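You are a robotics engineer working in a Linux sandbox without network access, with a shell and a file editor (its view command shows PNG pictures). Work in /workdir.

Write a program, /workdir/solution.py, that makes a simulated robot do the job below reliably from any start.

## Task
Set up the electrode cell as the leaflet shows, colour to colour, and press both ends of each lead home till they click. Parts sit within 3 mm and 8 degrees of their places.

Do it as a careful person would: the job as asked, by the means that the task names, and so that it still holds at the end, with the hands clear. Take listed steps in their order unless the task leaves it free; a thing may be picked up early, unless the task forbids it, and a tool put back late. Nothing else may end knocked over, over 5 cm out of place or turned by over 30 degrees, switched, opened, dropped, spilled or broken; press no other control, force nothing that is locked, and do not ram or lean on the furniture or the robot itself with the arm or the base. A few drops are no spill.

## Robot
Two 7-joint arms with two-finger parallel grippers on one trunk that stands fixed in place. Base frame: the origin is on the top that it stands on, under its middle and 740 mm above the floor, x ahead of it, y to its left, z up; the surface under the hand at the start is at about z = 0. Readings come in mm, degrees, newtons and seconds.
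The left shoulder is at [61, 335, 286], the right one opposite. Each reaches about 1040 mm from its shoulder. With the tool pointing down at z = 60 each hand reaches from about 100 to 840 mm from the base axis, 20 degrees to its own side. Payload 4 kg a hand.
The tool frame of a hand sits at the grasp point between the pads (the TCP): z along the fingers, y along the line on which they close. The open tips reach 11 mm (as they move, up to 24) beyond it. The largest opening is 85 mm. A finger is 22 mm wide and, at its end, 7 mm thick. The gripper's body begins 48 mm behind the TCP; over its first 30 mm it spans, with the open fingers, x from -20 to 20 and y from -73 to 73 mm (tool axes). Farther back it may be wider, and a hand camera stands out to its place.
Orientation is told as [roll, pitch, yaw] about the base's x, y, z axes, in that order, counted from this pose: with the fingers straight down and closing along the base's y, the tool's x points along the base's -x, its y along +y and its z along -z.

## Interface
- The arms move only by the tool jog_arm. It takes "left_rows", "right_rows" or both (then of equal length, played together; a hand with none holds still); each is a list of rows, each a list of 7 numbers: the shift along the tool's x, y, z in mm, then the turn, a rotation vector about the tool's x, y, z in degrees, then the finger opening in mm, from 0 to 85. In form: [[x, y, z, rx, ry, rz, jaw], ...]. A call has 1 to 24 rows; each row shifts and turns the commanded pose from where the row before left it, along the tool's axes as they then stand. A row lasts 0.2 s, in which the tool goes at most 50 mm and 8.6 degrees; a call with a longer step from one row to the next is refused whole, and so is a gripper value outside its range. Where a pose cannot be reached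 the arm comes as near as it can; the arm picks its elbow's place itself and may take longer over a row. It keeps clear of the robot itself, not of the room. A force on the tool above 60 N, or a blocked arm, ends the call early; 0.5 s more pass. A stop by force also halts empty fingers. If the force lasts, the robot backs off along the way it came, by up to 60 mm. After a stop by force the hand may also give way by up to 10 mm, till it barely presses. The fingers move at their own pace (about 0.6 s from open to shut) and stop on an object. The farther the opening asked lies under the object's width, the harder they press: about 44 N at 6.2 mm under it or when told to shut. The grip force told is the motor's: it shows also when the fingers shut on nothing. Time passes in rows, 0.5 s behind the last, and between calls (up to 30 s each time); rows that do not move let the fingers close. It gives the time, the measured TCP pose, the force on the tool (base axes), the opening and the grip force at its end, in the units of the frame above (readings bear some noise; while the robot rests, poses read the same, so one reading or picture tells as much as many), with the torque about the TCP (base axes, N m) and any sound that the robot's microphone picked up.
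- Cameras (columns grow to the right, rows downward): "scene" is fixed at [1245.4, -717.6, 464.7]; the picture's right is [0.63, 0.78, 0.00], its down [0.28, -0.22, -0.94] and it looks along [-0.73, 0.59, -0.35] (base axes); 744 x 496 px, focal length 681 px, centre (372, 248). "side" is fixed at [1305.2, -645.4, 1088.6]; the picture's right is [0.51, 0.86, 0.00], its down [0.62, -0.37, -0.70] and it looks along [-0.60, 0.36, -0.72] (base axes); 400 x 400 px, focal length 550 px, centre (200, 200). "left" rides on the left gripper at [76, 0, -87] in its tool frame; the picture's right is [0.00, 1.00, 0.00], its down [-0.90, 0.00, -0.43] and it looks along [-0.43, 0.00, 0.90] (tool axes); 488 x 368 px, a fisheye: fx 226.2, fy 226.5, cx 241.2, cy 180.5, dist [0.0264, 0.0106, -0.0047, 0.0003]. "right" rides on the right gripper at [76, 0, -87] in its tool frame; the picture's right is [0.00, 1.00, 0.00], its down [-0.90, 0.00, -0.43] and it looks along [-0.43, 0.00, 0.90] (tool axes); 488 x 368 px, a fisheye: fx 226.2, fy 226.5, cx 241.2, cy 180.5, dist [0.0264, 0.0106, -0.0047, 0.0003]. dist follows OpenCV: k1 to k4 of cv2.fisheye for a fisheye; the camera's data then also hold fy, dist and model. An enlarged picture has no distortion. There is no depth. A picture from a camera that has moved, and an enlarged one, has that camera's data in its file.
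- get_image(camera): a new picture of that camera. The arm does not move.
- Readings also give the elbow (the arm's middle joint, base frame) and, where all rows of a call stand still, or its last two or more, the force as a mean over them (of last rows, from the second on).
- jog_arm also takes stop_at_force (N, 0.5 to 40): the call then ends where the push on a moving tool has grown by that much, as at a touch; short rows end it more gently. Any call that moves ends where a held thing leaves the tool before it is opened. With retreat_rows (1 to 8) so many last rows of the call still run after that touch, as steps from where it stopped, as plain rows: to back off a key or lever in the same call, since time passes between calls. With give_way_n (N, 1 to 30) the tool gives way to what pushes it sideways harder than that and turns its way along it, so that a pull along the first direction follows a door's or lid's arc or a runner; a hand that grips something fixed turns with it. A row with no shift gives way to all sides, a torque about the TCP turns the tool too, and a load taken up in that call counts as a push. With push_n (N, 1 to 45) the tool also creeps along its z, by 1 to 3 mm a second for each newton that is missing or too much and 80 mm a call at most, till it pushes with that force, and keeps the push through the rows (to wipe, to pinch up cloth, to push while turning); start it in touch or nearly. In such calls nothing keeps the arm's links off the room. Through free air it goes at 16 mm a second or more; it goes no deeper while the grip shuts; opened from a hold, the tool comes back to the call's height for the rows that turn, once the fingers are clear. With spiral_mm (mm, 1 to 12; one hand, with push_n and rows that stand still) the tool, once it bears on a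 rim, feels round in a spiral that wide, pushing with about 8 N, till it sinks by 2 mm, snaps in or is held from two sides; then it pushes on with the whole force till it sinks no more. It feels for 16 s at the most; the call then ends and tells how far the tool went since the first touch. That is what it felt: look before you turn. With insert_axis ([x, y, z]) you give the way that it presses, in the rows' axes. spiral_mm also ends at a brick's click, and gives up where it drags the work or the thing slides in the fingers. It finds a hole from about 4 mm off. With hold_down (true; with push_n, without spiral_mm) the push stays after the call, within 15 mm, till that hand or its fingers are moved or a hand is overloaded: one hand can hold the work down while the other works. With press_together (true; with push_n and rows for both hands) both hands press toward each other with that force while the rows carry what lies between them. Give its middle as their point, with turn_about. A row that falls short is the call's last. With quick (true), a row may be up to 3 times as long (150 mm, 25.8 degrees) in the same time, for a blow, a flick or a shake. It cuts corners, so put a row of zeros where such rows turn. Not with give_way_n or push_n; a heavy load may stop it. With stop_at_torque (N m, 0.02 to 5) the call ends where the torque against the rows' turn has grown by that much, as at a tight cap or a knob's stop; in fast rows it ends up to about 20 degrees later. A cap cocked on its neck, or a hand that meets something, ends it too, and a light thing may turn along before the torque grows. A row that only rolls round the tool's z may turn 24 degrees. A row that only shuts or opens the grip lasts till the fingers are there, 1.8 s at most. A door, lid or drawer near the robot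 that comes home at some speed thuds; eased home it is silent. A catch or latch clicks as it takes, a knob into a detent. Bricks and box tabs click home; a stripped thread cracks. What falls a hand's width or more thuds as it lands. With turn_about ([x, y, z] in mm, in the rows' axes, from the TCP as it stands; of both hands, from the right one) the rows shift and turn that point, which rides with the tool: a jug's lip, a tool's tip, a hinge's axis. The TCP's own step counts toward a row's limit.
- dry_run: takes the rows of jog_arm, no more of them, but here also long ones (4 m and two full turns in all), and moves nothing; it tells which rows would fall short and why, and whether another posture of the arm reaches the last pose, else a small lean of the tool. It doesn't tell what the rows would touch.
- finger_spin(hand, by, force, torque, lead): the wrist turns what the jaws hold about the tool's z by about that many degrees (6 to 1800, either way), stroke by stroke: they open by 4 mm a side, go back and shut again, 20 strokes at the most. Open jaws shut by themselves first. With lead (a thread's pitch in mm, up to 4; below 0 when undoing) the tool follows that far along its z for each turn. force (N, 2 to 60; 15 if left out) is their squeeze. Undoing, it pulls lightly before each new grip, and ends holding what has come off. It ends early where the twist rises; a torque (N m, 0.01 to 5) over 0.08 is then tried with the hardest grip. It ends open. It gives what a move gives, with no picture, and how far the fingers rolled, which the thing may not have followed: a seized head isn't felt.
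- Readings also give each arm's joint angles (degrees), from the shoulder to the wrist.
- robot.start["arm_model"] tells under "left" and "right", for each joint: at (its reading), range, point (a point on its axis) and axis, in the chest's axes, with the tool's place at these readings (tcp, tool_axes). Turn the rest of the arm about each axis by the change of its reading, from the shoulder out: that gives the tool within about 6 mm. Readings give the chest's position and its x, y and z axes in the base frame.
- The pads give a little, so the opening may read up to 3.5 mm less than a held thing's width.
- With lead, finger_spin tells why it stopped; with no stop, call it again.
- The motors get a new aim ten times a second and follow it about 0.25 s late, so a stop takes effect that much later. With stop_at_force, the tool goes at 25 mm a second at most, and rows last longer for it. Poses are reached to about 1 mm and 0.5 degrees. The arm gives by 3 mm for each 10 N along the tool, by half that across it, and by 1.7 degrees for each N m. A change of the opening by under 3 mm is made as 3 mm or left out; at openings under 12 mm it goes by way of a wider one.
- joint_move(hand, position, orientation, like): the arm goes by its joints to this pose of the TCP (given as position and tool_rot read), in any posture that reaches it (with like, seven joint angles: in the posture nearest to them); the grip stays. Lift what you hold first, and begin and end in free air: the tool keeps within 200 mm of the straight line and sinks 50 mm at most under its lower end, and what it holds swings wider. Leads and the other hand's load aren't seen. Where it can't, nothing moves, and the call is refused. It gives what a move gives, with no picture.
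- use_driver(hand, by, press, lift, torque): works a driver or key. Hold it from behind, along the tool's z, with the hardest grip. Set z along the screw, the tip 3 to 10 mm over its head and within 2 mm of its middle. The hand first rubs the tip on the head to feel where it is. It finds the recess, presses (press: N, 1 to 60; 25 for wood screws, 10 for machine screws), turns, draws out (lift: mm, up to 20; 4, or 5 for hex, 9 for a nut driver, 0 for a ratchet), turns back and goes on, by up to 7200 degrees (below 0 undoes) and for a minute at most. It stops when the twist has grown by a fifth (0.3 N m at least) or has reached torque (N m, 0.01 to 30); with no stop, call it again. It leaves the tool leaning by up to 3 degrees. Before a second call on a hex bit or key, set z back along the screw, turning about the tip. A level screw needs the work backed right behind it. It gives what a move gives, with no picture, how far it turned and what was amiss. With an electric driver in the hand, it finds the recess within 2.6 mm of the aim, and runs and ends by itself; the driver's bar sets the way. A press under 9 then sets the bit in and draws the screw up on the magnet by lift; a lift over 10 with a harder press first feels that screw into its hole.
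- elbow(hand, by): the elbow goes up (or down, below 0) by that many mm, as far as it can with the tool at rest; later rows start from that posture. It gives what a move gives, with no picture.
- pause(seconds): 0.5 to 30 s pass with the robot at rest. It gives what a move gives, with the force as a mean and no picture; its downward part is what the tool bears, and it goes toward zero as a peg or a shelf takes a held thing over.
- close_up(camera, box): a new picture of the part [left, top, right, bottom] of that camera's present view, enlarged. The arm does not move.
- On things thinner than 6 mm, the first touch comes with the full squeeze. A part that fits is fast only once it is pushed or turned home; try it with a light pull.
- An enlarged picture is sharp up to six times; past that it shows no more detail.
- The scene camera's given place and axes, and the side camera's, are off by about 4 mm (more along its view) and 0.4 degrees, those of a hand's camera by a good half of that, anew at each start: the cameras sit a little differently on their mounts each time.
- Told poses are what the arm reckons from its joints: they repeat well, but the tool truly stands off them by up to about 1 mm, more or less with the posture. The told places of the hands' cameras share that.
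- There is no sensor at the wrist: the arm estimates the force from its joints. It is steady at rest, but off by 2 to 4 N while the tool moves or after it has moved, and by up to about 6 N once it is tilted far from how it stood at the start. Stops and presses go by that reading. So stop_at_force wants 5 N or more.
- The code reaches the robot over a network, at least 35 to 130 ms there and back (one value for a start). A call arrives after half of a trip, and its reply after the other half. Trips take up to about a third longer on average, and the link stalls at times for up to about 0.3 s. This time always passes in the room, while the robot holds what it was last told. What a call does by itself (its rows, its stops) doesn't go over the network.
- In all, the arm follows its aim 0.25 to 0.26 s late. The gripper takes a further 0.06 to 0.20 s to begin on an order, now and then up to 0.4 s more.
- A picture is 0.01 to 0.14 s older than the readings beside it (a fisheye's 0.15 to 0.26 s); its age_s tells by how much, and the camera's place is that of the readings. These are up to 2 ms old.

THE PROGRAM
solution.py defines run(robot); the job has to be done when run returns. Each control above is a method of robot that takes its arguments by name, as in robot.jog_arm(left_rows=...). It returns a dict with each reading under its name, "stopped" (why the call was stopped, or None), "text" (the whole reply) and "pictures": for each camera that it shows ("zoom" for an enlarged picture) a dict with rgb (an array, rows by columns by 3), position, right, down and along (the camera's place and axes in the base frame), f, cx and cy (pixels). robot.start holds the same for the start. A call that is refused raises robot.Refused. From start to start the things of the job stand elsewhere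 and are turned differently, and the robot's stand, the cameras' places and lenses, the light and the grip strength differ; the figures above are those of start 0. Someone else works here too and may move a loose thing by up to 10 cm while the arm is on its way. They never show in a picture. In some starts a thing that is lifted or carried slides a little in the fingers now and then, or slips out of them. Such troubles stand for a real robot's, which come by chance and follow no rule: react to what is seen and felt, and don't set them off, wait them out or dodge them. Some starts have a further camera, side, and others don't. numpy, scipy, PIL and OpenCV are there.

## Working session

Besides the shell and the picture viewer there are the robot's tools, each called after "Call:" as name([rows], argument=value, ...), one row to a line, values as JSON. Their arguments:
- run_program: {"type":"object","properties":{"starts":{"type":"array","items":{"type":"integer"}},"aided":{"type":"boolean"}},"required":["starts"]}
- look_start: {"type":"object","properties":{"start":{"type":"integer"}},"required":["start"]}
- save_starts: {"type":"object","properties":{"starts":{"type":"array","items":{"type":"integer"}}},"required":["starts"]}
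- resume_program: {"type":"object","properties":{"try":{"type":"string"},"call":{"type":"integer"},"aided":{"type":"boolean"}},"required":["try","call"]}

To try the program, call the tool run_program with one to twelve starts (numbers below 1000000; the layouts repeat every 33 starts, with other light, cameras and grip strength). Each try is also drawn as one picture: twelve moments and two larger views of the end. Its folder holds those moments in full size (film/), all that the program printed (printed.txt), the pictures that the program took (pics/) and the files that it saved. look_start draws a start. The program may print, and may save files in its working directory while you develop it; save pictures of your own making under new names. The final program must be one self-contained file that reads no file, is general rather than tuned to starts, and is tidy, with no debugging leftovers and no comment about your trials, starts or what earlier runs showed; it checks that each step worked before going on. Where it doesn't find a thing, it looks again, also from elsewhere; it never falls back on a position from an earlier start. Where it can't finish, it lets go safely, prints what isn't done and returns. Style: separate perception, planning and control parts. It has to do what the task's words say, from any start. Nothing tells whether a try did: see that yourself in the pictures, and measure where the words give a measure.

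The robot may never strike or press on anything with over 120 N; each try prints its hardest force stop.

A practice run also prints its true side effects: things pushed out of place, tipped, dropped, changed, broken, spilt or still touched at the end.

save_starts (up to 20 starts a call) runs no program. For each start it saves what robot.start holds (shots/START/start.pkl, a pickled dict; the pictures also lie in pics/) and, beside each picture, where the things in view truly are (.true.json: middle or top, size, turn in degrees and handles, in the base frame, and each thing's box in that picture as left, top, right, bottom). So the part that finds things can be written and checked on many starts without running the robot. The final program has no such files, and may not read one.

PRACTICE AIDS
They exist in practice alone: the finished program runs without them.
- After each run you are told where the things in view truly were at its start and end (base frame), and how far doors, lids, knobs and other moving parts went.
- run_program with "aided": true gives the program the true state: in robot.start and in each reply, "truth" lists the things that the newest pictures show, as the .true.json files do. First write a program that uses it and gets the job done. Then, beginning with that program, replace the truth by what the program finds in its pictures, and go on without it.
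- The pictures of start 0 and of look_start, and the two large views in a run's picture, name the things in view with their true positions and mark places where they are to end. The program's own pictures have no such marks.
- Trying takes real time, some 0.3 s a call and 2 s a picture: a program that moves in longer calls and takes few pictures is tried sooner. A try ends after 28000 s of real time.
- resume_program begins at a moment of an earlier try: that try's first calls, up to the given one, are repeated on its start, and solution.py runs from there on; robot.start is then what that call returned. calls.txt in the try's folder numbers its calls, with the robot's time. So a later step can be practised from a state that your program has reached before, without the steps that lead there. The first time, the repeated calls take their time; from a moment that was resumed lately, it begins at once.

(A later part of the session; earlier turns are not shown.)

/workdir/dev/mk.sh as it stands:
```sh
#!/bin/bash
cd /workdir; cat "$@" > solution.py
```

```bash
cd /workdir; dev/mk.sh src/*.py dev/dbg.py; python -c "import ast;ast.parse(open('solution.py').read())"; cat src/h_worker.py src/i_job.py
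```

```text
class Helper:
    """The other hand. It waits out of the way, looks from the side at a connector that is being put on,
    and holds the potentiostat while a plug is pushed in."""

    def __init__(self, hand, working_hand, scene):
        self.hand, self.working_hand, self.scene = hand, working_hand, scene

    def world(self, without=()):
        world = self.scene.obstacles(without, other_arm=False)
        world.solids += self.working_hand.solids()
        return world

    def travel(self, stations, posture):
        try:
            return self.hand.travel(self.world(), stations, posture, self.scene.cruise())
        finally:
            self.scene.other_arm = self.hand.solids()

    def park(self):
        hand, world = self.hand, self.world()
        tools = pose([300, -270 * self.scene.open_side, 500], DOWN @ turn(Z, np.arange(0, 360, 30.0)))
        postures, cost = hand.arm.best_postures(tools[:, None], world)
        cost += squeeze(world.room(tools, hand_spheres(85)) - 20) + abs(postures - hand.joints).max(-1)
        any(self.travel([tools[i]], postures[i]) for i in cheapest(cost)[:4])

    def look(self, target, **wishes):
        """A picture of a place at the working hand's fingertips, if there is a way to see it."""
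        hand = self.hand
        for distance in (270, 350):
            for tool, posture in plan_view(hand.arm, self.world(), hand.joints, target, distance, (40, 55, 30), spare=70, **wishes):
                if self.travel([tool], posture):
                    return hand.picture(target, 45)
        return None

    @contextmanager
    def holding(self, advance):
        """Bear down on the potentiostat, clear of the working hand as that goes on by the advance."""
        hand, scene = self.hand, self.scene
        try:
            hand.grip(0)
            room = self.world(["potentiostat"])
            room.solids += placed(pose(advance), self.working_hand.solids())
            places = carry(scene.poses["potentiostat"], block([30, 70, 110], [15, 40], [84]))
            for tool, posture in plan_touch(hand.arm, room, places):
                if self.travel([backed(tool, 30), tool], posture):
                    if not hand.feel(backed(tool, -6), 2.5):
                        hand.hold_down(25)
                    break
            yield
        finally:
            hand.go(backed(hand.aim, 40), 15)
            self.park()


class Worker:
    """Takes parts and puts them where they belong."""

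    def __init__(self, hand, helper, scene, observer):
        self.hand, self.helper, self.scene, self.observer = hand, helper, scene, observer
        self.held = None                # the part's pose in the tool frame
        self.source = None              # the tool pose and the posture at which it was taken

    def travel(self, stations, posture, world=None, cruise=None):
        if not self.hand.travel(world or self.scene.obstacles(), stations, posture, self.scene.cruise() if cruise is None else cruise):
            raise Trouble("the hand finds no way")

    @contextmanager
    def gripping(self, tool, gape):
        """Come the last of the way to a pose with open fingers; should the grip go wrong, open and back out."""
        hand = self.hand
        try:
            hand.feel(hand.line_up(tool, axis(tool, 2), (36, 20)))
            if gap(hand.pose, tool)[0] > 2.5:
                raise Trouble("something is under the fingers")
            yield
        except Trouble:
            self.scene.misses.append(tool)
            if hand.jaw < gape:
                hand.feel(tool)
                hand.grip(gape)
            hand.go(backed(tool, HOVER), 10)
            raise

    def lift(self, height):
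        """Go straight up, unless what is held is caught on something."""
        top = shifted(self.hand.aim, height * Z)
        if not any(self.hand.feel(top, 5, 12) for _ in range(2)):
            raise Trouble("the load is caught")

    def take(self, name, plan):
        """Grip a part and lift it clear."""
        hand, scene, how = self.hand, self.scene, HANDLING[sort_of(name)]
        expected = scene.poses[name]
        tool = expected @ plan.grasp
        hand.grip(plan.gape)
        self.travel([backed(tool, HOVER), tool], plan.pick_posture)
        if not self.observer.refine(name):
            scene.misses.append(tool)
            raise Trouble(f"the {name} isn't where it was")
        tool = shifted(tool, (origin(scene.poses[name]) - origin(expected)) * [1, 1, 0])
        with self.gripping(tool, plan.gape):
            hand.grip(how.hold)
            if not how.width - 3.5 < hand.opening < how.width + 1.5 + plan.gape - how.gape:
                raise Trouble(f"the fingers don't hold the {name}")
            held = centred(name, invert(hand.pose) @ scene.poses[name])
            self.lift(how.lift + 10)
        self.held, self.source, hand.load = held, (tool, plan.pick_posture), load_spheres(name, held)
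        del scene.poses[name]
        scene.unrack(name)
        self.check_grip(name)

    def holds(self, name):
        """Whether the part is in the fingers; if it has slipped out, it is taken to lie below them."""
        how = HANDLING[sort_of(name)]
        if self.held is not None and self.hand.opening < (how.width + how.hold) / 2 - 0.5:
            self.scene.lose(name, origin(self.hand.pose @ self.held))
            self.held = self.hand.load = None
        return self.held is not None

    def check_grip(self, name):
        if not self.holds(name):
            raise Trouble(f"the {name} has slipped out")

    def let_go(self, name, opening, then=None):
        """Open, perhaps close again above what has dropped, and back out. Then open so that nothing stays in the fingers."""
        hand = self.hand
        self.scene.poses[name] = hand.pose @ self.held
        hand.grip(opening)
        self.held = hand.load = None
        if then:
            hand.rest()
            hand.grip(then)
        hand.go(backed(hand.aim, 20), 7)
        hand.go(backed(hand.aim, 30))
        if sort_of(name) in TAILS:
            hand.grip(45)

    def put_down(self, name, tool, posture):
        """Carry the held part to a free spot, where the tool has this pose, and leave it there."""
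        hand, lift = self.hand, HANDLING[sort_of(name)].lift
        self.travel([shifted(tool, (lift + 10) * Z), tool], posture, self.scene.tethered(name))
        self.check_grip(name)
        with suppress(Trouble):                           # a part that has swung in the fingers touches early
            hand.feel(shifted(hand.line_up(tool, -Z, (lift + 4, lift)), -1.5 * Z), 2)
        hand.ease(-Z)
        self.let_go(name, hand.opening + 12)

    def put_back(self, name):
        """Leave the part where it was taken from; if there is no way there, below the hand."""
        with suppress(Trouble):
            if self.holds(name):
                self.put_down(name, *self.source)
        if self.holds(name):
            self.hand.feel(shifted(self.hand.aim, (self.source[0][2, 3] - self.hand.aim[2, 3]) * Z), 5)
            self.let_go(name, self.hand.opening + 12)

    def fetch(self, name, plan):
        self.take(name, plan)
        self.put_down(name, plan.goal @ invert(self.held), plan.place_posture)

    def hoist(self, name, plan):
        """Lift an end of a lead by its cable, and lay it out elsewhere."""
        hand, scene = self.hand, self.scene
        hand.grip(CORD_GAPE)
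        self.travel([backed(plan.tool, HOVER), plan.tool], plan.pick_posture)
        with self.gripping(plan.tool, CORD_GAPE):
            hand.grip(0)
            self.lift(50)
            if hand.opening < 0.8:
                raise Trouble("the fingers don't hold the cable")
        try:
            world, height = scene.tethered(name, plan.hang - 2 * KINDS[name].size, [name]), max(plan.hang + 60, 190)
            hand.feel(hand.arm.raised(hand.aim, height), 5, 12)
            hand.load = np.array([[*(hand.aim[2, :3] * -depth + 20 * Z), 15] for depth in np.arange(15, plan.hang - 15, 20)])
            self.travel([hand.arm.raised(plan.touchdown, height), plan.touchdown, plan.release], plan.place_posture, world, 0)
            hand.rest(1.5)
            hand.feel(plan.touchdown, 5, 10)
            hand.feel(plan.release, 5, 10)
        finally:
            scene.lose(name, origin(hand.pose) + origin(plan.touchdown - plan.release) * 0.7)
            hand.load = None
            hand.grip(30)
            hand.go(backed(hand.aim, 50), 15)

    def lay_out(self, name, plan):
        """Lift a lead clear by its connector and let its plug down in the open. Otherwise the plug would be
        dragged against the potentiostat."""
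        hand, scene, plug_name = self.hand, self.scene, ends_of(colour_of(name))[0]
        for tool, posture in plan_layout(hand.arm, scene, name, plan.goal @ invert(self.held), plan.place_posture):
            if hand.travel(scene.obstacles(), [tool], posture, scene.cruise()):
                self.check_grip(name)
                scene.poses[plug_name] = pose(origin(tool) * [1, 1, 0]) @ KINDS[plug_name].rests[0].attitude
        if hand.aim[2, 3] > DANGLE:
            hand.rest(3)
            hand.go(shifted(hand.aim, (DANGLE - 10 - hand.aim[2, 3]) * Z), 15)

    def present(self, name, plan):
        """Carry the held part to just before its seat. Gives the tool pose at which it is in there, and the way in."""
        scene, how = self.scene, HANDLING[sort_of(name)]
        for _ in range(3):
            tool, way = plan.goal @ invert(self.held), -axis(plan.goal, 2)
            self.travel([shifted(tool, -(how.entry + STANDOFF) * way), tool], plan.place_posture, scene.tethered(name))
            self.check_grip(name)
            seat, before = scene.seat(name), self.held
            self.held = self.observer.sight(name, before, self.helper) if how.catch else self.observer.in_hand(name, before)
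            self.hand.load = load_spheres(name, self.held)
            if np.less(gap(before, self.held), (6, 6)).all():
                return shifted(plan.goal, origin(scene.seat(name) - seat)) @ invert(self.held), way
            plan = plan_seat(self.hand.arm, scene, name, invert(self.held), self.hand.joints)
            if plan.cost == np.inf:
                break
        raise Trouble(f"the {name} has moved in the fingers")

    def steadied(self, name, advance):
        return self.helper.holding(advance) if sort_of(name) == "plug" else nullcontext()

    def insert(self, name, plan):
        """Carry the held part to its seat, put it in and let go. Tells whether it clicked."""
        hand, how = self.hand, HANDLING[sort_of(name)]
        tool, way = self.present(name, plan)
        start, clicks = hand.aim, hand.link.clicks
        with self.steadied(name, origin(tool - start)):
            try:
                (self.mate if how.catch else self.push_in)(name, tool, way)
            except Trouble:
                hand.go(start, 5)
                raise
            self.let_go(name, how.leave, 12 if name == "magnet" else None)
        return hand.link.clicks > clicks

    def push_in(self, name, tool, way):
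        """Take the tool along the way to the pose at which the held part is in its seat."""
        hand, how = self.hand, HANDLING[sort_of(name)]
        home = hand.line_up(tool, way, (how.entry + 9, how.entry + 3))
        if name == "magnet":
            hand.feel(home, 2)
        else:
            hand.feel(shifted(home, 4 * way), 2)
            if origin(tool - hand.pose) @ way > 2:
                hand.seek(way)
            hand.ease(way)
        if origin(tool - hand.pose) @ way > 2.5:
            raise Trouble(f"the {name} doesn't go in")

    def mate(self, name, tool, way):
        """Find the seat of the held end by light touches round where it is expected, and push it home."""
        hand, how, clicks = self.hand, HANDLING[sort_of(name)], self.hand.link.clicks
        inside = 0.8 * how.entry + 0.3
        for touch in range(4 if sort_of(name) == "connector" else 8):
            goal = shifted(tool, frame(way, X + Z) @ heading(137.5 * touch) * 1.15 * np.sqrt(touch))
            hand.go(shifted(goal, -(how.entry + 13) * way), 5)
            hand.go(shifted(hand.line_up(goal, way, (how.entry + 8, how.entry + 3)), -(how.entry + 1.5) * way))
            idle = hand.force
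            hand.press(shifted(goal, -(inside - 1) * way), way, idle, 6, 1.5)
            self.check_grip(name)
            if origin(goal - hand.pose) @ way < inside:
                hand.press(shifted(goal, 4 * way), way, idle, 30)
                hand.rest()
                if hand.link.clicks > clicks or -3 < origin(goal - hand.pose) @ way < how.catch + 1.5:
                    return hand.ease(way)
                break
            hand.go(shifted(hand.aim, -10 * way), 5)
        raise Trouble(f"the {name} doesn't go in")

    def press_home(self, name):
        """Press on an end that is in its seat; tells whether it clicked, or is as far in as it goes."""
        hand, way, clicks = self.hand, -axis(self.scene.seat(name), 2), self.hand.link.clicks
        gape, hold = (18, 7) if sort_of(name) == "plug" else (0, 0)
        hand.grip(gape)
        for tool, posture in plan_press(hand.arm, self.scene, name):
            start = shifted(tool, -5 * way)
            if hand.travel(self.scene.obstacles(), [backed(start, HOVER), start], posture, self.scene.cruise()):
                with self.steadied(name, origin(tool - hand.pose)):
                    with self.gripping(start, gape):
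                        hand.grip(hold)
                    firm = hand.press(shifted(tool, 11 * way), way, hand.force, 32)
                    hand.rest()
                    hand.go(shifted(hand.pose, -4 * way), 5)
                    hand.grip(gape)
                    hand.go(backed(hand.aim, HOVER), 10)
                return firm or hand.link.clicks > clicks
        return False

    def nudge_magnet(self):
        """Drag the magnet toward the middle of the glass."""
        hand = self.hand
        (start, end), posture = plan_nudge(hand.arm, self.scene)
        hand.grip(STRADDLE)
        self.travel([backed(start, HOVER), start], posture)
        hand.feel(shifted(hand.line_up(start, -Z, (52, 46)), -4 * Z), 2)
        if abs(hand.pose[2, 3] - start[2, 3]) < 3:
            for _ in range(4):
                rest = origin(end - hand.pose) * [1, 1, 0]
                if norm(rest) > 0.5:
                    hand.go(shifted(hand.aim, rest), 2)
        hand.go(shifted(hand.aim, 8 * Z), 4)
        hand.go(backed(start, HOVER), 15)


# ======================================================================================
# The job
# ======================================================================================

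class Job:
    ATTEMPTS = 8

    def __init__(self, robot):
        link = Link(robot)
        open_side = np.sign(robot.start["pictures"]["scene"]["position"][1])
        self.hand, other_hand = (Hand(link, name) for name in ("left", "right")[::int(open_side)])
        self.scene = Scene(open_side)
        self.observer = Observer(self.hand, self.scene)
        self.helper = Helper(other_hand, self.hand, self.scene)
        self.worker = Worker(self.hand, self.helper, self.scene, self.observer)

    def prepare(self):
        """Take the other arm out of the way and get to know the table."""
        scene, observer = self.scene, self.observer
        for hand in (self.helper.hand, self.hand):
            hand.go(hand.arm.raised(hand.aim, 380))
        self.helper.park()
        self.helper.hand.cast = self.hand.link.colour_cast(self.helper.hand.name)
        tiles = observer.survey()
        scene.note("leaflet", find_leaflet(tiles, scene.open_side)[0])
        observer.sketch(["potentiostat", "holder", "lid", "glass", "magnet", *PLUGS, *CONNECTORS], tiles)
        observer.locate("potentiostat")
        observer.calibrate()
        observer.locate("potentiostat")
        observer.align_scene_camera()
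        observer.locate("holder")

    def pick(self, name):
        """Take a part so that it can be put in; one that lies awkwardly is first moved to a better spot."""
        scene, arm = self.scene, self.hand.arm
        for toll in (2, 4, 6, np.inf):                    # what a further detour has to save
            if name not in [f"{colour} electrode" for colour in scene.racked]:
                self.observer.locate(name)
            plan = Plan() if name in scene.doubtful and toll < np.inf else plan_install(arm, scene, name)
            fetch = plan_fetch(arm, scene, name) if plan.cost > 5 + toll else Plan()
            least = min(plan.cost, fetch.cost + toll)
            awkward = least > 8 + toll and sort_of(name) in TAILS
            hoist = plan_hoist(arm, scene, name, self.observer.inspect_cord(name)) if awkward else Hoist()
            if hoist.cost + 4 + toll < least:
                self.worker.hoist(name, hoist)
            elif least < plan.cost:
                self.worker.fetch(name, fetch)
            else:
                break
        if plan.cost == np.inf:
            raise Trouble(f"the hand can't get at the {name}")
        self.worker.take(name, plan)
        return plan

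    def put_in(self, name, plan):
        """Put the held part in, at the third go if need be; tells whether it clicked."""
        try:
            for _ in range(2):
                with suppress(Trouble):
                    return self.worker.insert(name, plan)
                self.worker.check_grip(name)
            return self.worker.insert(name, plan)
        finally:
            if name in CONNECTORS:
                self.helper.park()

    def centre_magnet(self):
        for _ in range(8):
            if gap(self.scene.poses["magnet"], self.scene.seat("magnet"))[0] < 1.9:
                return
            self.worker.nudge_magnet()
            if not self.observer.check("magnet"):
                break
        raise Trouble("the magnet doesn't get to the middle of the glass")

    def attempt(self, name, again):
        """One try at bringing a part to its seat. After a failed one, things may be elsewhere: even in their seats."""
        scene, observer, sort, clicked = self.scene, self.observer, sort_of(name), False
        if sort == "plug":
            observer.find_sockets()
        elif again and name == "glass":
            observer.locate("potentiostat")
        elif again and sort == "electrode" and scene.racked:
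            observer.locate("holder")
        if not (again and observer.check(name)):
            plan = self.pick(name)
            if sort == "connector" and not scene.seated.intersection(ends_of(colour_of(name))):
                self.worker.lay_out(name, plan)
            clicked = self.put_in(name, plan)
            if not observer.check(name):
                raise Trouble(f"the {name} isn't in its seat")
        if sort in TAILS and not clicked and not (self.worker.press_home(name) and observer.check(name)):
            raise Trouble(f"the {name} doesn't click")
        if name == "magnet":
            self.centre_magnet()
        scene.seated.add(name)

    def install(self, names, urgency=lambda name: 0, failures=0):
        """Bring parts to their seats, the most urgent first, trying again after each trouble."""
        failures = dict.fromkeys(names, failures)
        while failures:
            name = min(failures, key=lambda one: (failures[one] // 2, -urgency(one)))
            try:
                self.attempt(name, failures[name] > 0)
                del failures[name]
            except Trouble:
                self.worker.put_back(name)
                failures[name] += 1
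                if failures[name] == self.ATTEMPTS:
                    raise

    def distance(self, name, other):
        """How far a part lies, seen from above, from the seat of another."""
        known = name in self.scene.poses
        return norm(origin(self.scene.poses[name] - self.scene.seat(other))[:2]) if known else np.inf

    def plug_urgency(self, name):
        """First come plugs that another would cover; else the cables lie best if the nearest to the cell is first."""
        return -min(70, *(self.distance(name, other) for other in PLUGS if other != name)) - SOCKETS[colour_of(name)] / 100

    def do(self):
        scene = self.scene
        self.prepare()
        for name in SEATS:
            if sort_of(name) not in TAILS:
                self.install([name])
        self.install(CONNECTORS, lambda name: -self.distance(name, name))     # a far lead is dragged across the near ones
        self.observer.sketch(PLUGS, self.observer.survey())
        self.install(PLUGS, self.plug_urgency)
        for name in ["yellow electrode", *CONNECTORS, *PLUGS]:
            if not self.observer.check(name):
                scene.seated.remove(name)
                self.install([name], failures=1)

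    def withdraw(self):
        """Take both hands well clear."""
        with suppress(Trouble):
            self.observer.stand_over(np.array([350, 200 * self.scene.open_side, 0.0]), 520, (90, 75, 60), spare=340)


def run(robot):
    job = Job(robot)
    try:
        job.do()
    except Trouble as trouble:
        print(f"Given up, as {trouble}. Not done:", ", ".join(name for name in SEATS if name not in job.scene.seated))
    job.withdraw()
```

```bash
cd /workdir; cat src/g_observer.py
```

```text
class Observer:
    """Takes a hand's camera where it is needed, and keeps the scene up to date."""

    TILES = ((520, 140), (180, 140), (860, 140), (700, -110))       # ahead, and toward the open side
    FINE = (3.0, 2.2, 1.6, 1.2, 1.0)
    IN_PADS = (1.5, 0.5, 0.7, 0.4, 2, 1)                            # how far a part may be from where it was gripped

    def __init__(self, hand, scene):
        self.hand, self.scene, self.scene_camera = hand, scene, SceneCamera(hand.link)
        self.end_views = []

    def stand_over(self, target, distance, steepness, **wishes):
        hand, world = self.hand, self.scene.obstacles()
        for scale in (1.0, 1.35, 1.8):
            for tool, posture in plan_view(hand.arm, world, hand.joints, target, distance * scale, steepness, **wishes):
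                if hand.travel(world, [tool], posture, self.scene.cruise()):
                    return
        raise Trouble("there is no place to look from")

    def look(self, target, radius, distance=200.0, steepness=(75, 90, 60, 45), **wishes):
        self.stand_over(target, distance, steepness, **wishes)
        return self.hand.picture(target, radius)

    def survey(self, steepness=(90, 75, 60)):
        """Pictures of the whole table."""
        views = []
        for x, y in self.TILES:
            target = np.array([x, y * self.scene.open_side, 0.0])
            self.stand_over(target, 520, steepness, spare=340)
            if not self.scene.poses and not views:
                self.hand.cast = self.hand.link.colour_cast(self.hand.name)
            views.append(self.hand.picture(target, 290))
        return views

    def calibrate(self):
        """Learn the camera's true place by rolling the hand over the ring."""
        hand, world, series = self.hand, self.scene.obstacles(), []
        ring = self.scene.poses["potentiostat"] @ pose(RING + 11 * Z)
        model = [(corners - RING - 11 * Z, look) for corners, look in KINDS["potentiostat"].model[:2]]
        hand.grip(30)
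        for height in (250, 95):
            tools = pose(origin(ring) + height * Z, DOWN @ turn(Z, np.arange(0, 360, 15)))
            postures, cost = hand.arm.best_postures(tools[:, None], world)
            cost += 3 * abs(postures[:, 6])
            if cost.min() < np.inf and hand.travel(world, [tools[cost.argmin()]], postures[cost.argmin()]):
                sightings = []
                for roll in (-110, 0, 110):
                    hand.go(tools[cost.argmin()] @ spin(Z, roll))
                    T, share = fit(model, [hand.picture(origin(ring), 50)], ring, (5, 5, 5, 0.3, 0.3, 0.01), (8, 6, 4, *self.FINE))
                    sightings += [(hand.pose, origin(T))] * int(share > 0.4)
                series.append(sightings)
        hand.correction = calibrate(series, ring[2, 3])

    def align_scene_camera(self):
        """Move the scene camera so that it sees the potentiostat where the hand's camera does."""
        camera, T = self.scene_camera, self.scene.poses["potentiostat"]
        view = camera.picture(carry(T, [70, -30, 60]), 110)
        guesses = T @ pose(block([-8, 0, 8], [0], [-8, 0, 8]))
        found, share = best_fit(FRONT, [view], guesses, (6, 6, 6, 0.01, 0.01, 0.01), 10)
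        if share > 0.25:
            camera.correction = pose(origin(T - found)) @ camera.correction

    def sketch(self, names, views, area=TABLE):
        """Note roughly where these things are."""
        for name in names:
            self.scene.poses.pop(name, None)
        for name in names:
            for T in self.candidates(name, views, area)[:1]:
                self.scene.note(name, T)

    def candidates(self, name, views, area=TABLE):
        """Where the views may show a thing, best first, but not where another is known to be."""
        rivals = [middle(other, T) for other, T in self.scene.poses.items()
                  if other != name and name != "holder"
                  and (other in self.scene.seated or "electrode" in other or other in ("potentiostat", "lid"))]
        found = [T for T, share in self.scene.search(name, views, area)
                 if share > 0.6 * KINDS[name].enough and all(norm(middle(name, T) - rival) > 14 for rival in rivals)]
        plugs = [self.scene.poses[other] for other in PLUGS if other in self.scene.poses and name in CONNECTORS]
        return sorted(found, key=lambda T: any(gap(T, other)[0] < 18 for other in plugs))     # a plug passes for a connector

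    def inspect(self, name, T, sides=1):
        """Look closely where a thing may be, from so many sides if it doesn't show. If it is there,
        measure its pose from two sides and note it."""
        kind, seen = self.scene.kinds[name], []
        distance, spare = max(200.0, 2.6 * kind.size), min(kind.size + 5, 60)
        for _ in range(sides + 1):
            target = middle(name, T)
            views = [self.look(target, kind.size + 25, distance, avoid=seen, spare=spare)]
            found, share = max([fit(kind.model, views, T, self.freedom(name, T), (5.0, 4.0, *self.FINE)),
                                *self.scene.search(name, views, around(target, kind.size + 30), 3)], key=lambda one: one[1])
            if share > 0.8 * kind.enough:
                T = found
                if norm(middle(name, T) - target) < 20:
                    break
            else:
                seen.append(views[0].eye - target)
                if len(seen) == sides:
                    return False
        views.append(self.look(middle(name, T), kind.size + 20, distance, (65, 80, 50), avoid=[views[0].eye - target], spare=spare))
        T, share = fit(kind.model, views, T, self.freedom(name, T), (5.0, 4.0, *self.FINE))
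        if share > kind.enough:
            self.scene.note(name, T)
        return share > kind.enough

    def look_round(self, place, count):
        """Wide views of a place from so many sides, as far as the hand gets there."""
        views, bulky = [], self.scene.solids(["potentiostat", "holder", "leaflet", "glass", "lid"])
        for steepness in ((75, 90, 60, 45), (60, 75, 45), (60, 75, 45))[-count:]:
            with suppress(Trouble):
                views.append(self.look(place, 110, 250, steepness, avoid=[view.eye - place for view in views], spare=30))
                views[-1].screen = bulky + placed(self.hand.pose, [FINGERS])
        return views

    def inspect_end(self, name, place):
        """Look round a place and note the cables there; and the end of a lead, if it is there."""
        scene = self.scene
        for _ in range(2):
            self.end_views = self.look_round(place, 3)
            if len(self.end_views) < 2:
                return False
            scene.cables = {colour: coloured_places(colour, self.end_views) for colour in LEADS}
            if name not in scene.find_ends(colour_of(name), self.end_views):
                return False
            place, aimed_at = origin(scene.poses[name]), place
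            if norm(place - aimed_at) < 45:
                break
        return True

    def inspect_cord(self, name):
        """Follow the cable from the end that was inspected last."""
        farther_on = self.scene.cord(name, self.end_views).places[20]
        return self.scene.cord(name, self.end_views + self.look_round(farther_on, 2))

    @staticmethod
    def freedom(name, T):
        """How far a rough pose may be off: what stands keeps its height and stays upright."""
        return (3, 3, 3, 8, 8, 8) if abs(T[2, 2]) < 0.99 else (3, 3, 0.7, 0.2, 0.2, 4)

    def clues(self, name):
        """Where a thing may be, and from how many sides to look there: where it was last seen, then
        round there, then all over the table."""
        scene = self.scene
        if name in scene.poses:
            last = scene.poses[name]
            yield last, 1
            scene.lose(name, origin(last))
        if name in scene.hints:
            place = scene.hints.pop(name)
            nearby = self.look(place, 190, 380, (90, 75, 60), spare=150)
            yield from zip(self.candidates(name, [nearby], around(place, 220)), (2, 1, 1))
        for steepness in ((90, 75, 60), (60, 75, 45)):
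            yield from zip(self.candidates(name, self.survey(steepness)), (3, 2, 1, 1))

    def locate(self, name):
        tried = []
        for T, sides in self.clues(name):
            with suppress(Trouble):
                if sort_of(name) not in TAILS:
                    if self.inspect(name, T, sides):
                        return
                elif sum(norm(origin(T) - place) < 30 for place in tried) < (1 if sides < 3 else 2):
                    tried.append(origin(T))
                    if self.inspect_end(name, origin(T)):
                        return
        raise Trouble(f"the {name} isn't found")

    def refine(self, name, target=None, radius=None):
        """Correct a thing's pose by a picture from where the hand is; tells whether it shows there."""
        kind, T = self.scene.kinds[name], self.scene.poses[name]
        view = self.hand.picture(middle(name, T) if target is None else target, radius or kind.size + 10)
        spread = (1.5, 1.5, 0.3, 0.3, 0.3, 2)
        T, share = fit(kind.model, [view], T, spread, self.FINE)
        if share > 0.6 * kind.enough:
            self.scene.note(name, T)
        return share > 0.6 * kind.enough

    def find_sockets(self):
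        """Correct the potentiostat's pose by a look at its front."""
        T, seen = self.scene.poses["potentiostat"], []
        target = carry(T, [SOCKETS["red"], -60, 48])
        for _ in range(3):
            view = self.look(target, 95, 250, (45, 60), avoid=seen, spare=60,
                             dislike=lambda ways: (angle(ways, Z - 1.5 * axis(T, 1)) / 25) ** 2)
            guesses = T @ pose(block([0], [-5, 5, 15], [0]))
            found, share = best_fit(FRONT, [view], guesses, (5, 5, 0.3, 0.05, 0.05, 3), 8)
            if share > 0.35:
                return self.scene.note("potentiostat", found)
            seen.append(view.eye - target)
        raise Trouble("the sockets aren't found")

    def look_into_glass(self):
        """Note where the glass in the ring is, and the magnet in it; tells which of them are there."""
        scene, seat = self.scene, self.scene.seat("glass")
        view = self.look(origin(seat), 48, 200, (90, 80), spare=80)
        glass, share = fit(GLASS_FLOOR, [view], seat, (1, 1, 1, 0.1, 0.1, 0.01), self.FINE)
        if share < 0.3 or gap(glass, seat)[0] > 4:
            return []
        scene.note("glass", pose(origin(glass) * [1, 1, 0] + seat[2, 3] * Z, seat[:3, :3]))
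        guesses = scene.seat("magnet") @ pose(block([-10, 0, 10], [-10, 0, 10], [0]))
        magnet, share = best_fit(MAGNET_IN_GLASS, [view], guesses, (5, 5, 0.1, 0.01, 0.01, 0.01), 7)
        if share < 0.7:
            return ["glass"]
        scene.note("magnet", magnet)
        return ["glass", "magnet"]

    def check(self, name):
        """Look, from several sides if need be, whether a part is in its seat, and note its pose if so."""
        if name in ("glass", "magnet"):
            return name in self.look_into_glass()
        kind, seat, sort, seen = KINDS[name], self.scene.seat(name), sort_of(name), []
        if sort == "connector" and name in self.scene.poses and abs(self.scene.poses[name][2, 2]) > 0.7:
            seat = pose(origin(seat), frame(axis(seat, 2), axis(self.scene.poses[name], 0)))
        target, model = middle(name, seat), kind.model[:2] if sort == "plug" else kind.model
        spread, leeway = ((3, 3, 1, 3, 3, 0.01), 8) if sort == "connector" else ((1.5, 1.5, 1.5, 2, 2, 2), 3.5)
        for _ in range(3):
            view = self.look(target, kind.size + 15, 200, (60, 75, 45), avoid=seen, spare=min(kind.size, 40))
            T, share = fit(model, [view], seat, spread, (5.0, 4.0, *self.FINE), seat[:3, :3])
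            if share > 0.75 * kind.enough and gap(T, seat)[0] < leeway and gap(T, seat)[1] < 8:
                self.scene.note(name, T)
                return True
            seen.append(view.eye - target)
        return False

    def in_hand(self, name, held):
        """How a part lies in the tool frame, as it is seen between the fingers."""
        kind, tool = KINDS[name], self.hand.pose
        view = self.hand.picture(middle(name, tool @ held), kind.size + 15)
        if sort_of(name) == "electrode":
            self.refine("lid", origin(self.scene.seat(name)) - 14 * Z, 45)
        return invert(tool) @ fit(kind.model, [view], tool @ held, self.IN_PADS, self.FINE, tool[:3, :3])[0]

    def sight(self, name, held, helper):
        """How the end of a lead lies in the tool frame, going by where pictures from several sides show it against
        its seat. The cable may have swung it in the fingers."""
        scene, sort, host, tool = self.scene, sort_of(name), SEATS[name][0], self.hand.pose
        target, part, host_pose = carry(scene.seat(name), (HANDLING[sort].mouth + 14) * Z), tool @ held, scene.poses[host]
        model, host_model = KINDS[name].model, [RINGS[colour_of(name)]] if sort == "plug" else KINDS[host].model
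        marks = carry(part, model[0][0]), carry(host_pose, host_model[0][0])
        screen, views = placed(tool, finger_solids(self.hand.opening)) + scene.solids(scene.seated - {host}), []

        def take(view):
            """Use a view if it shows both, moved so that it shows the seat where that is believed to be."""
            view.screen = screen + placed(part, KINDS[name].solids)
            found, share = fit(host_model, [view], host_pose, (3, 3, 3, 0.01, 0.01, 0.01), (7.0, 5.0, 4.0, *self.FINE), count=80)
            view.screen = screen
            if share > 0.4 and view.shows(marks[0]).mean() > 0.3:
                view.move(origin(host_pose - found))
                views.append(view)

        def likeness(ways):
            """How nearly the least like view that there is runs along each of these ways."""
            return np.min([abs(ways @ unit(view.eye - target)) for view in views] or [np.zeros(len(ways))], 0)

        def crossed():
            return bool(views) and likeness(unit([view.eye - target for view in views])).min() < 0.8

        def dislike(ways):
            eyes = target + 270 * ways[:, None]
            return 6 * likeness(ways) ** 2 + 8 * sum(Obstacles(screen).hides(m + 0 * eyes, eyes).mean(1) for m in marks)

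        own_view = self.hand.picture(target, 45)
        take(own_view)
        take(self.scene_camera.picture(target, 45))
        seen = []
        while sort == "connector" and not crossed() and len(seen) < 3:
            view = helper.look(target, avoid=seen, dislike=dislike)
            if view is None:
                break
            seen.append(view.eye - target)
            take(view)
        if not crossed() and own_view not in views:
            views.append(own_view)
        if not crossed():
            part = shifted(part, views[0].eye - origin(tool @ self.hand.correction @ CAMERA)) if own_view is views[0] else part
            return invert(tool) @ fit(model, views, part, self.IN_PADS, self.FINE, tool[:3, :3])[0]
        T, share = fit(model, views, part, (2.5, 2, 2.5, 1, 6, 1), (4.0, *self.FINE), tool[:3, :3])
        x, z, swing = grid([-4, 4], [-4, 4], [-36, -18, 0, 18, 36])
        pads = tool @ pose((tip_reach(self.hand.opening) - 5) * Z)
        guesses = pads @ pose(np.c_[x, 0 * x, z], turn(Y, swing)) @ invert(pads) @ part
        other, other_share = best_fit(model, views, guesses, (3, 2, 3, 1, 10, 1), 4, tool[:3, :3])
        return invert(tool) @ (other if other_share > share + 0.12 else T)
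```

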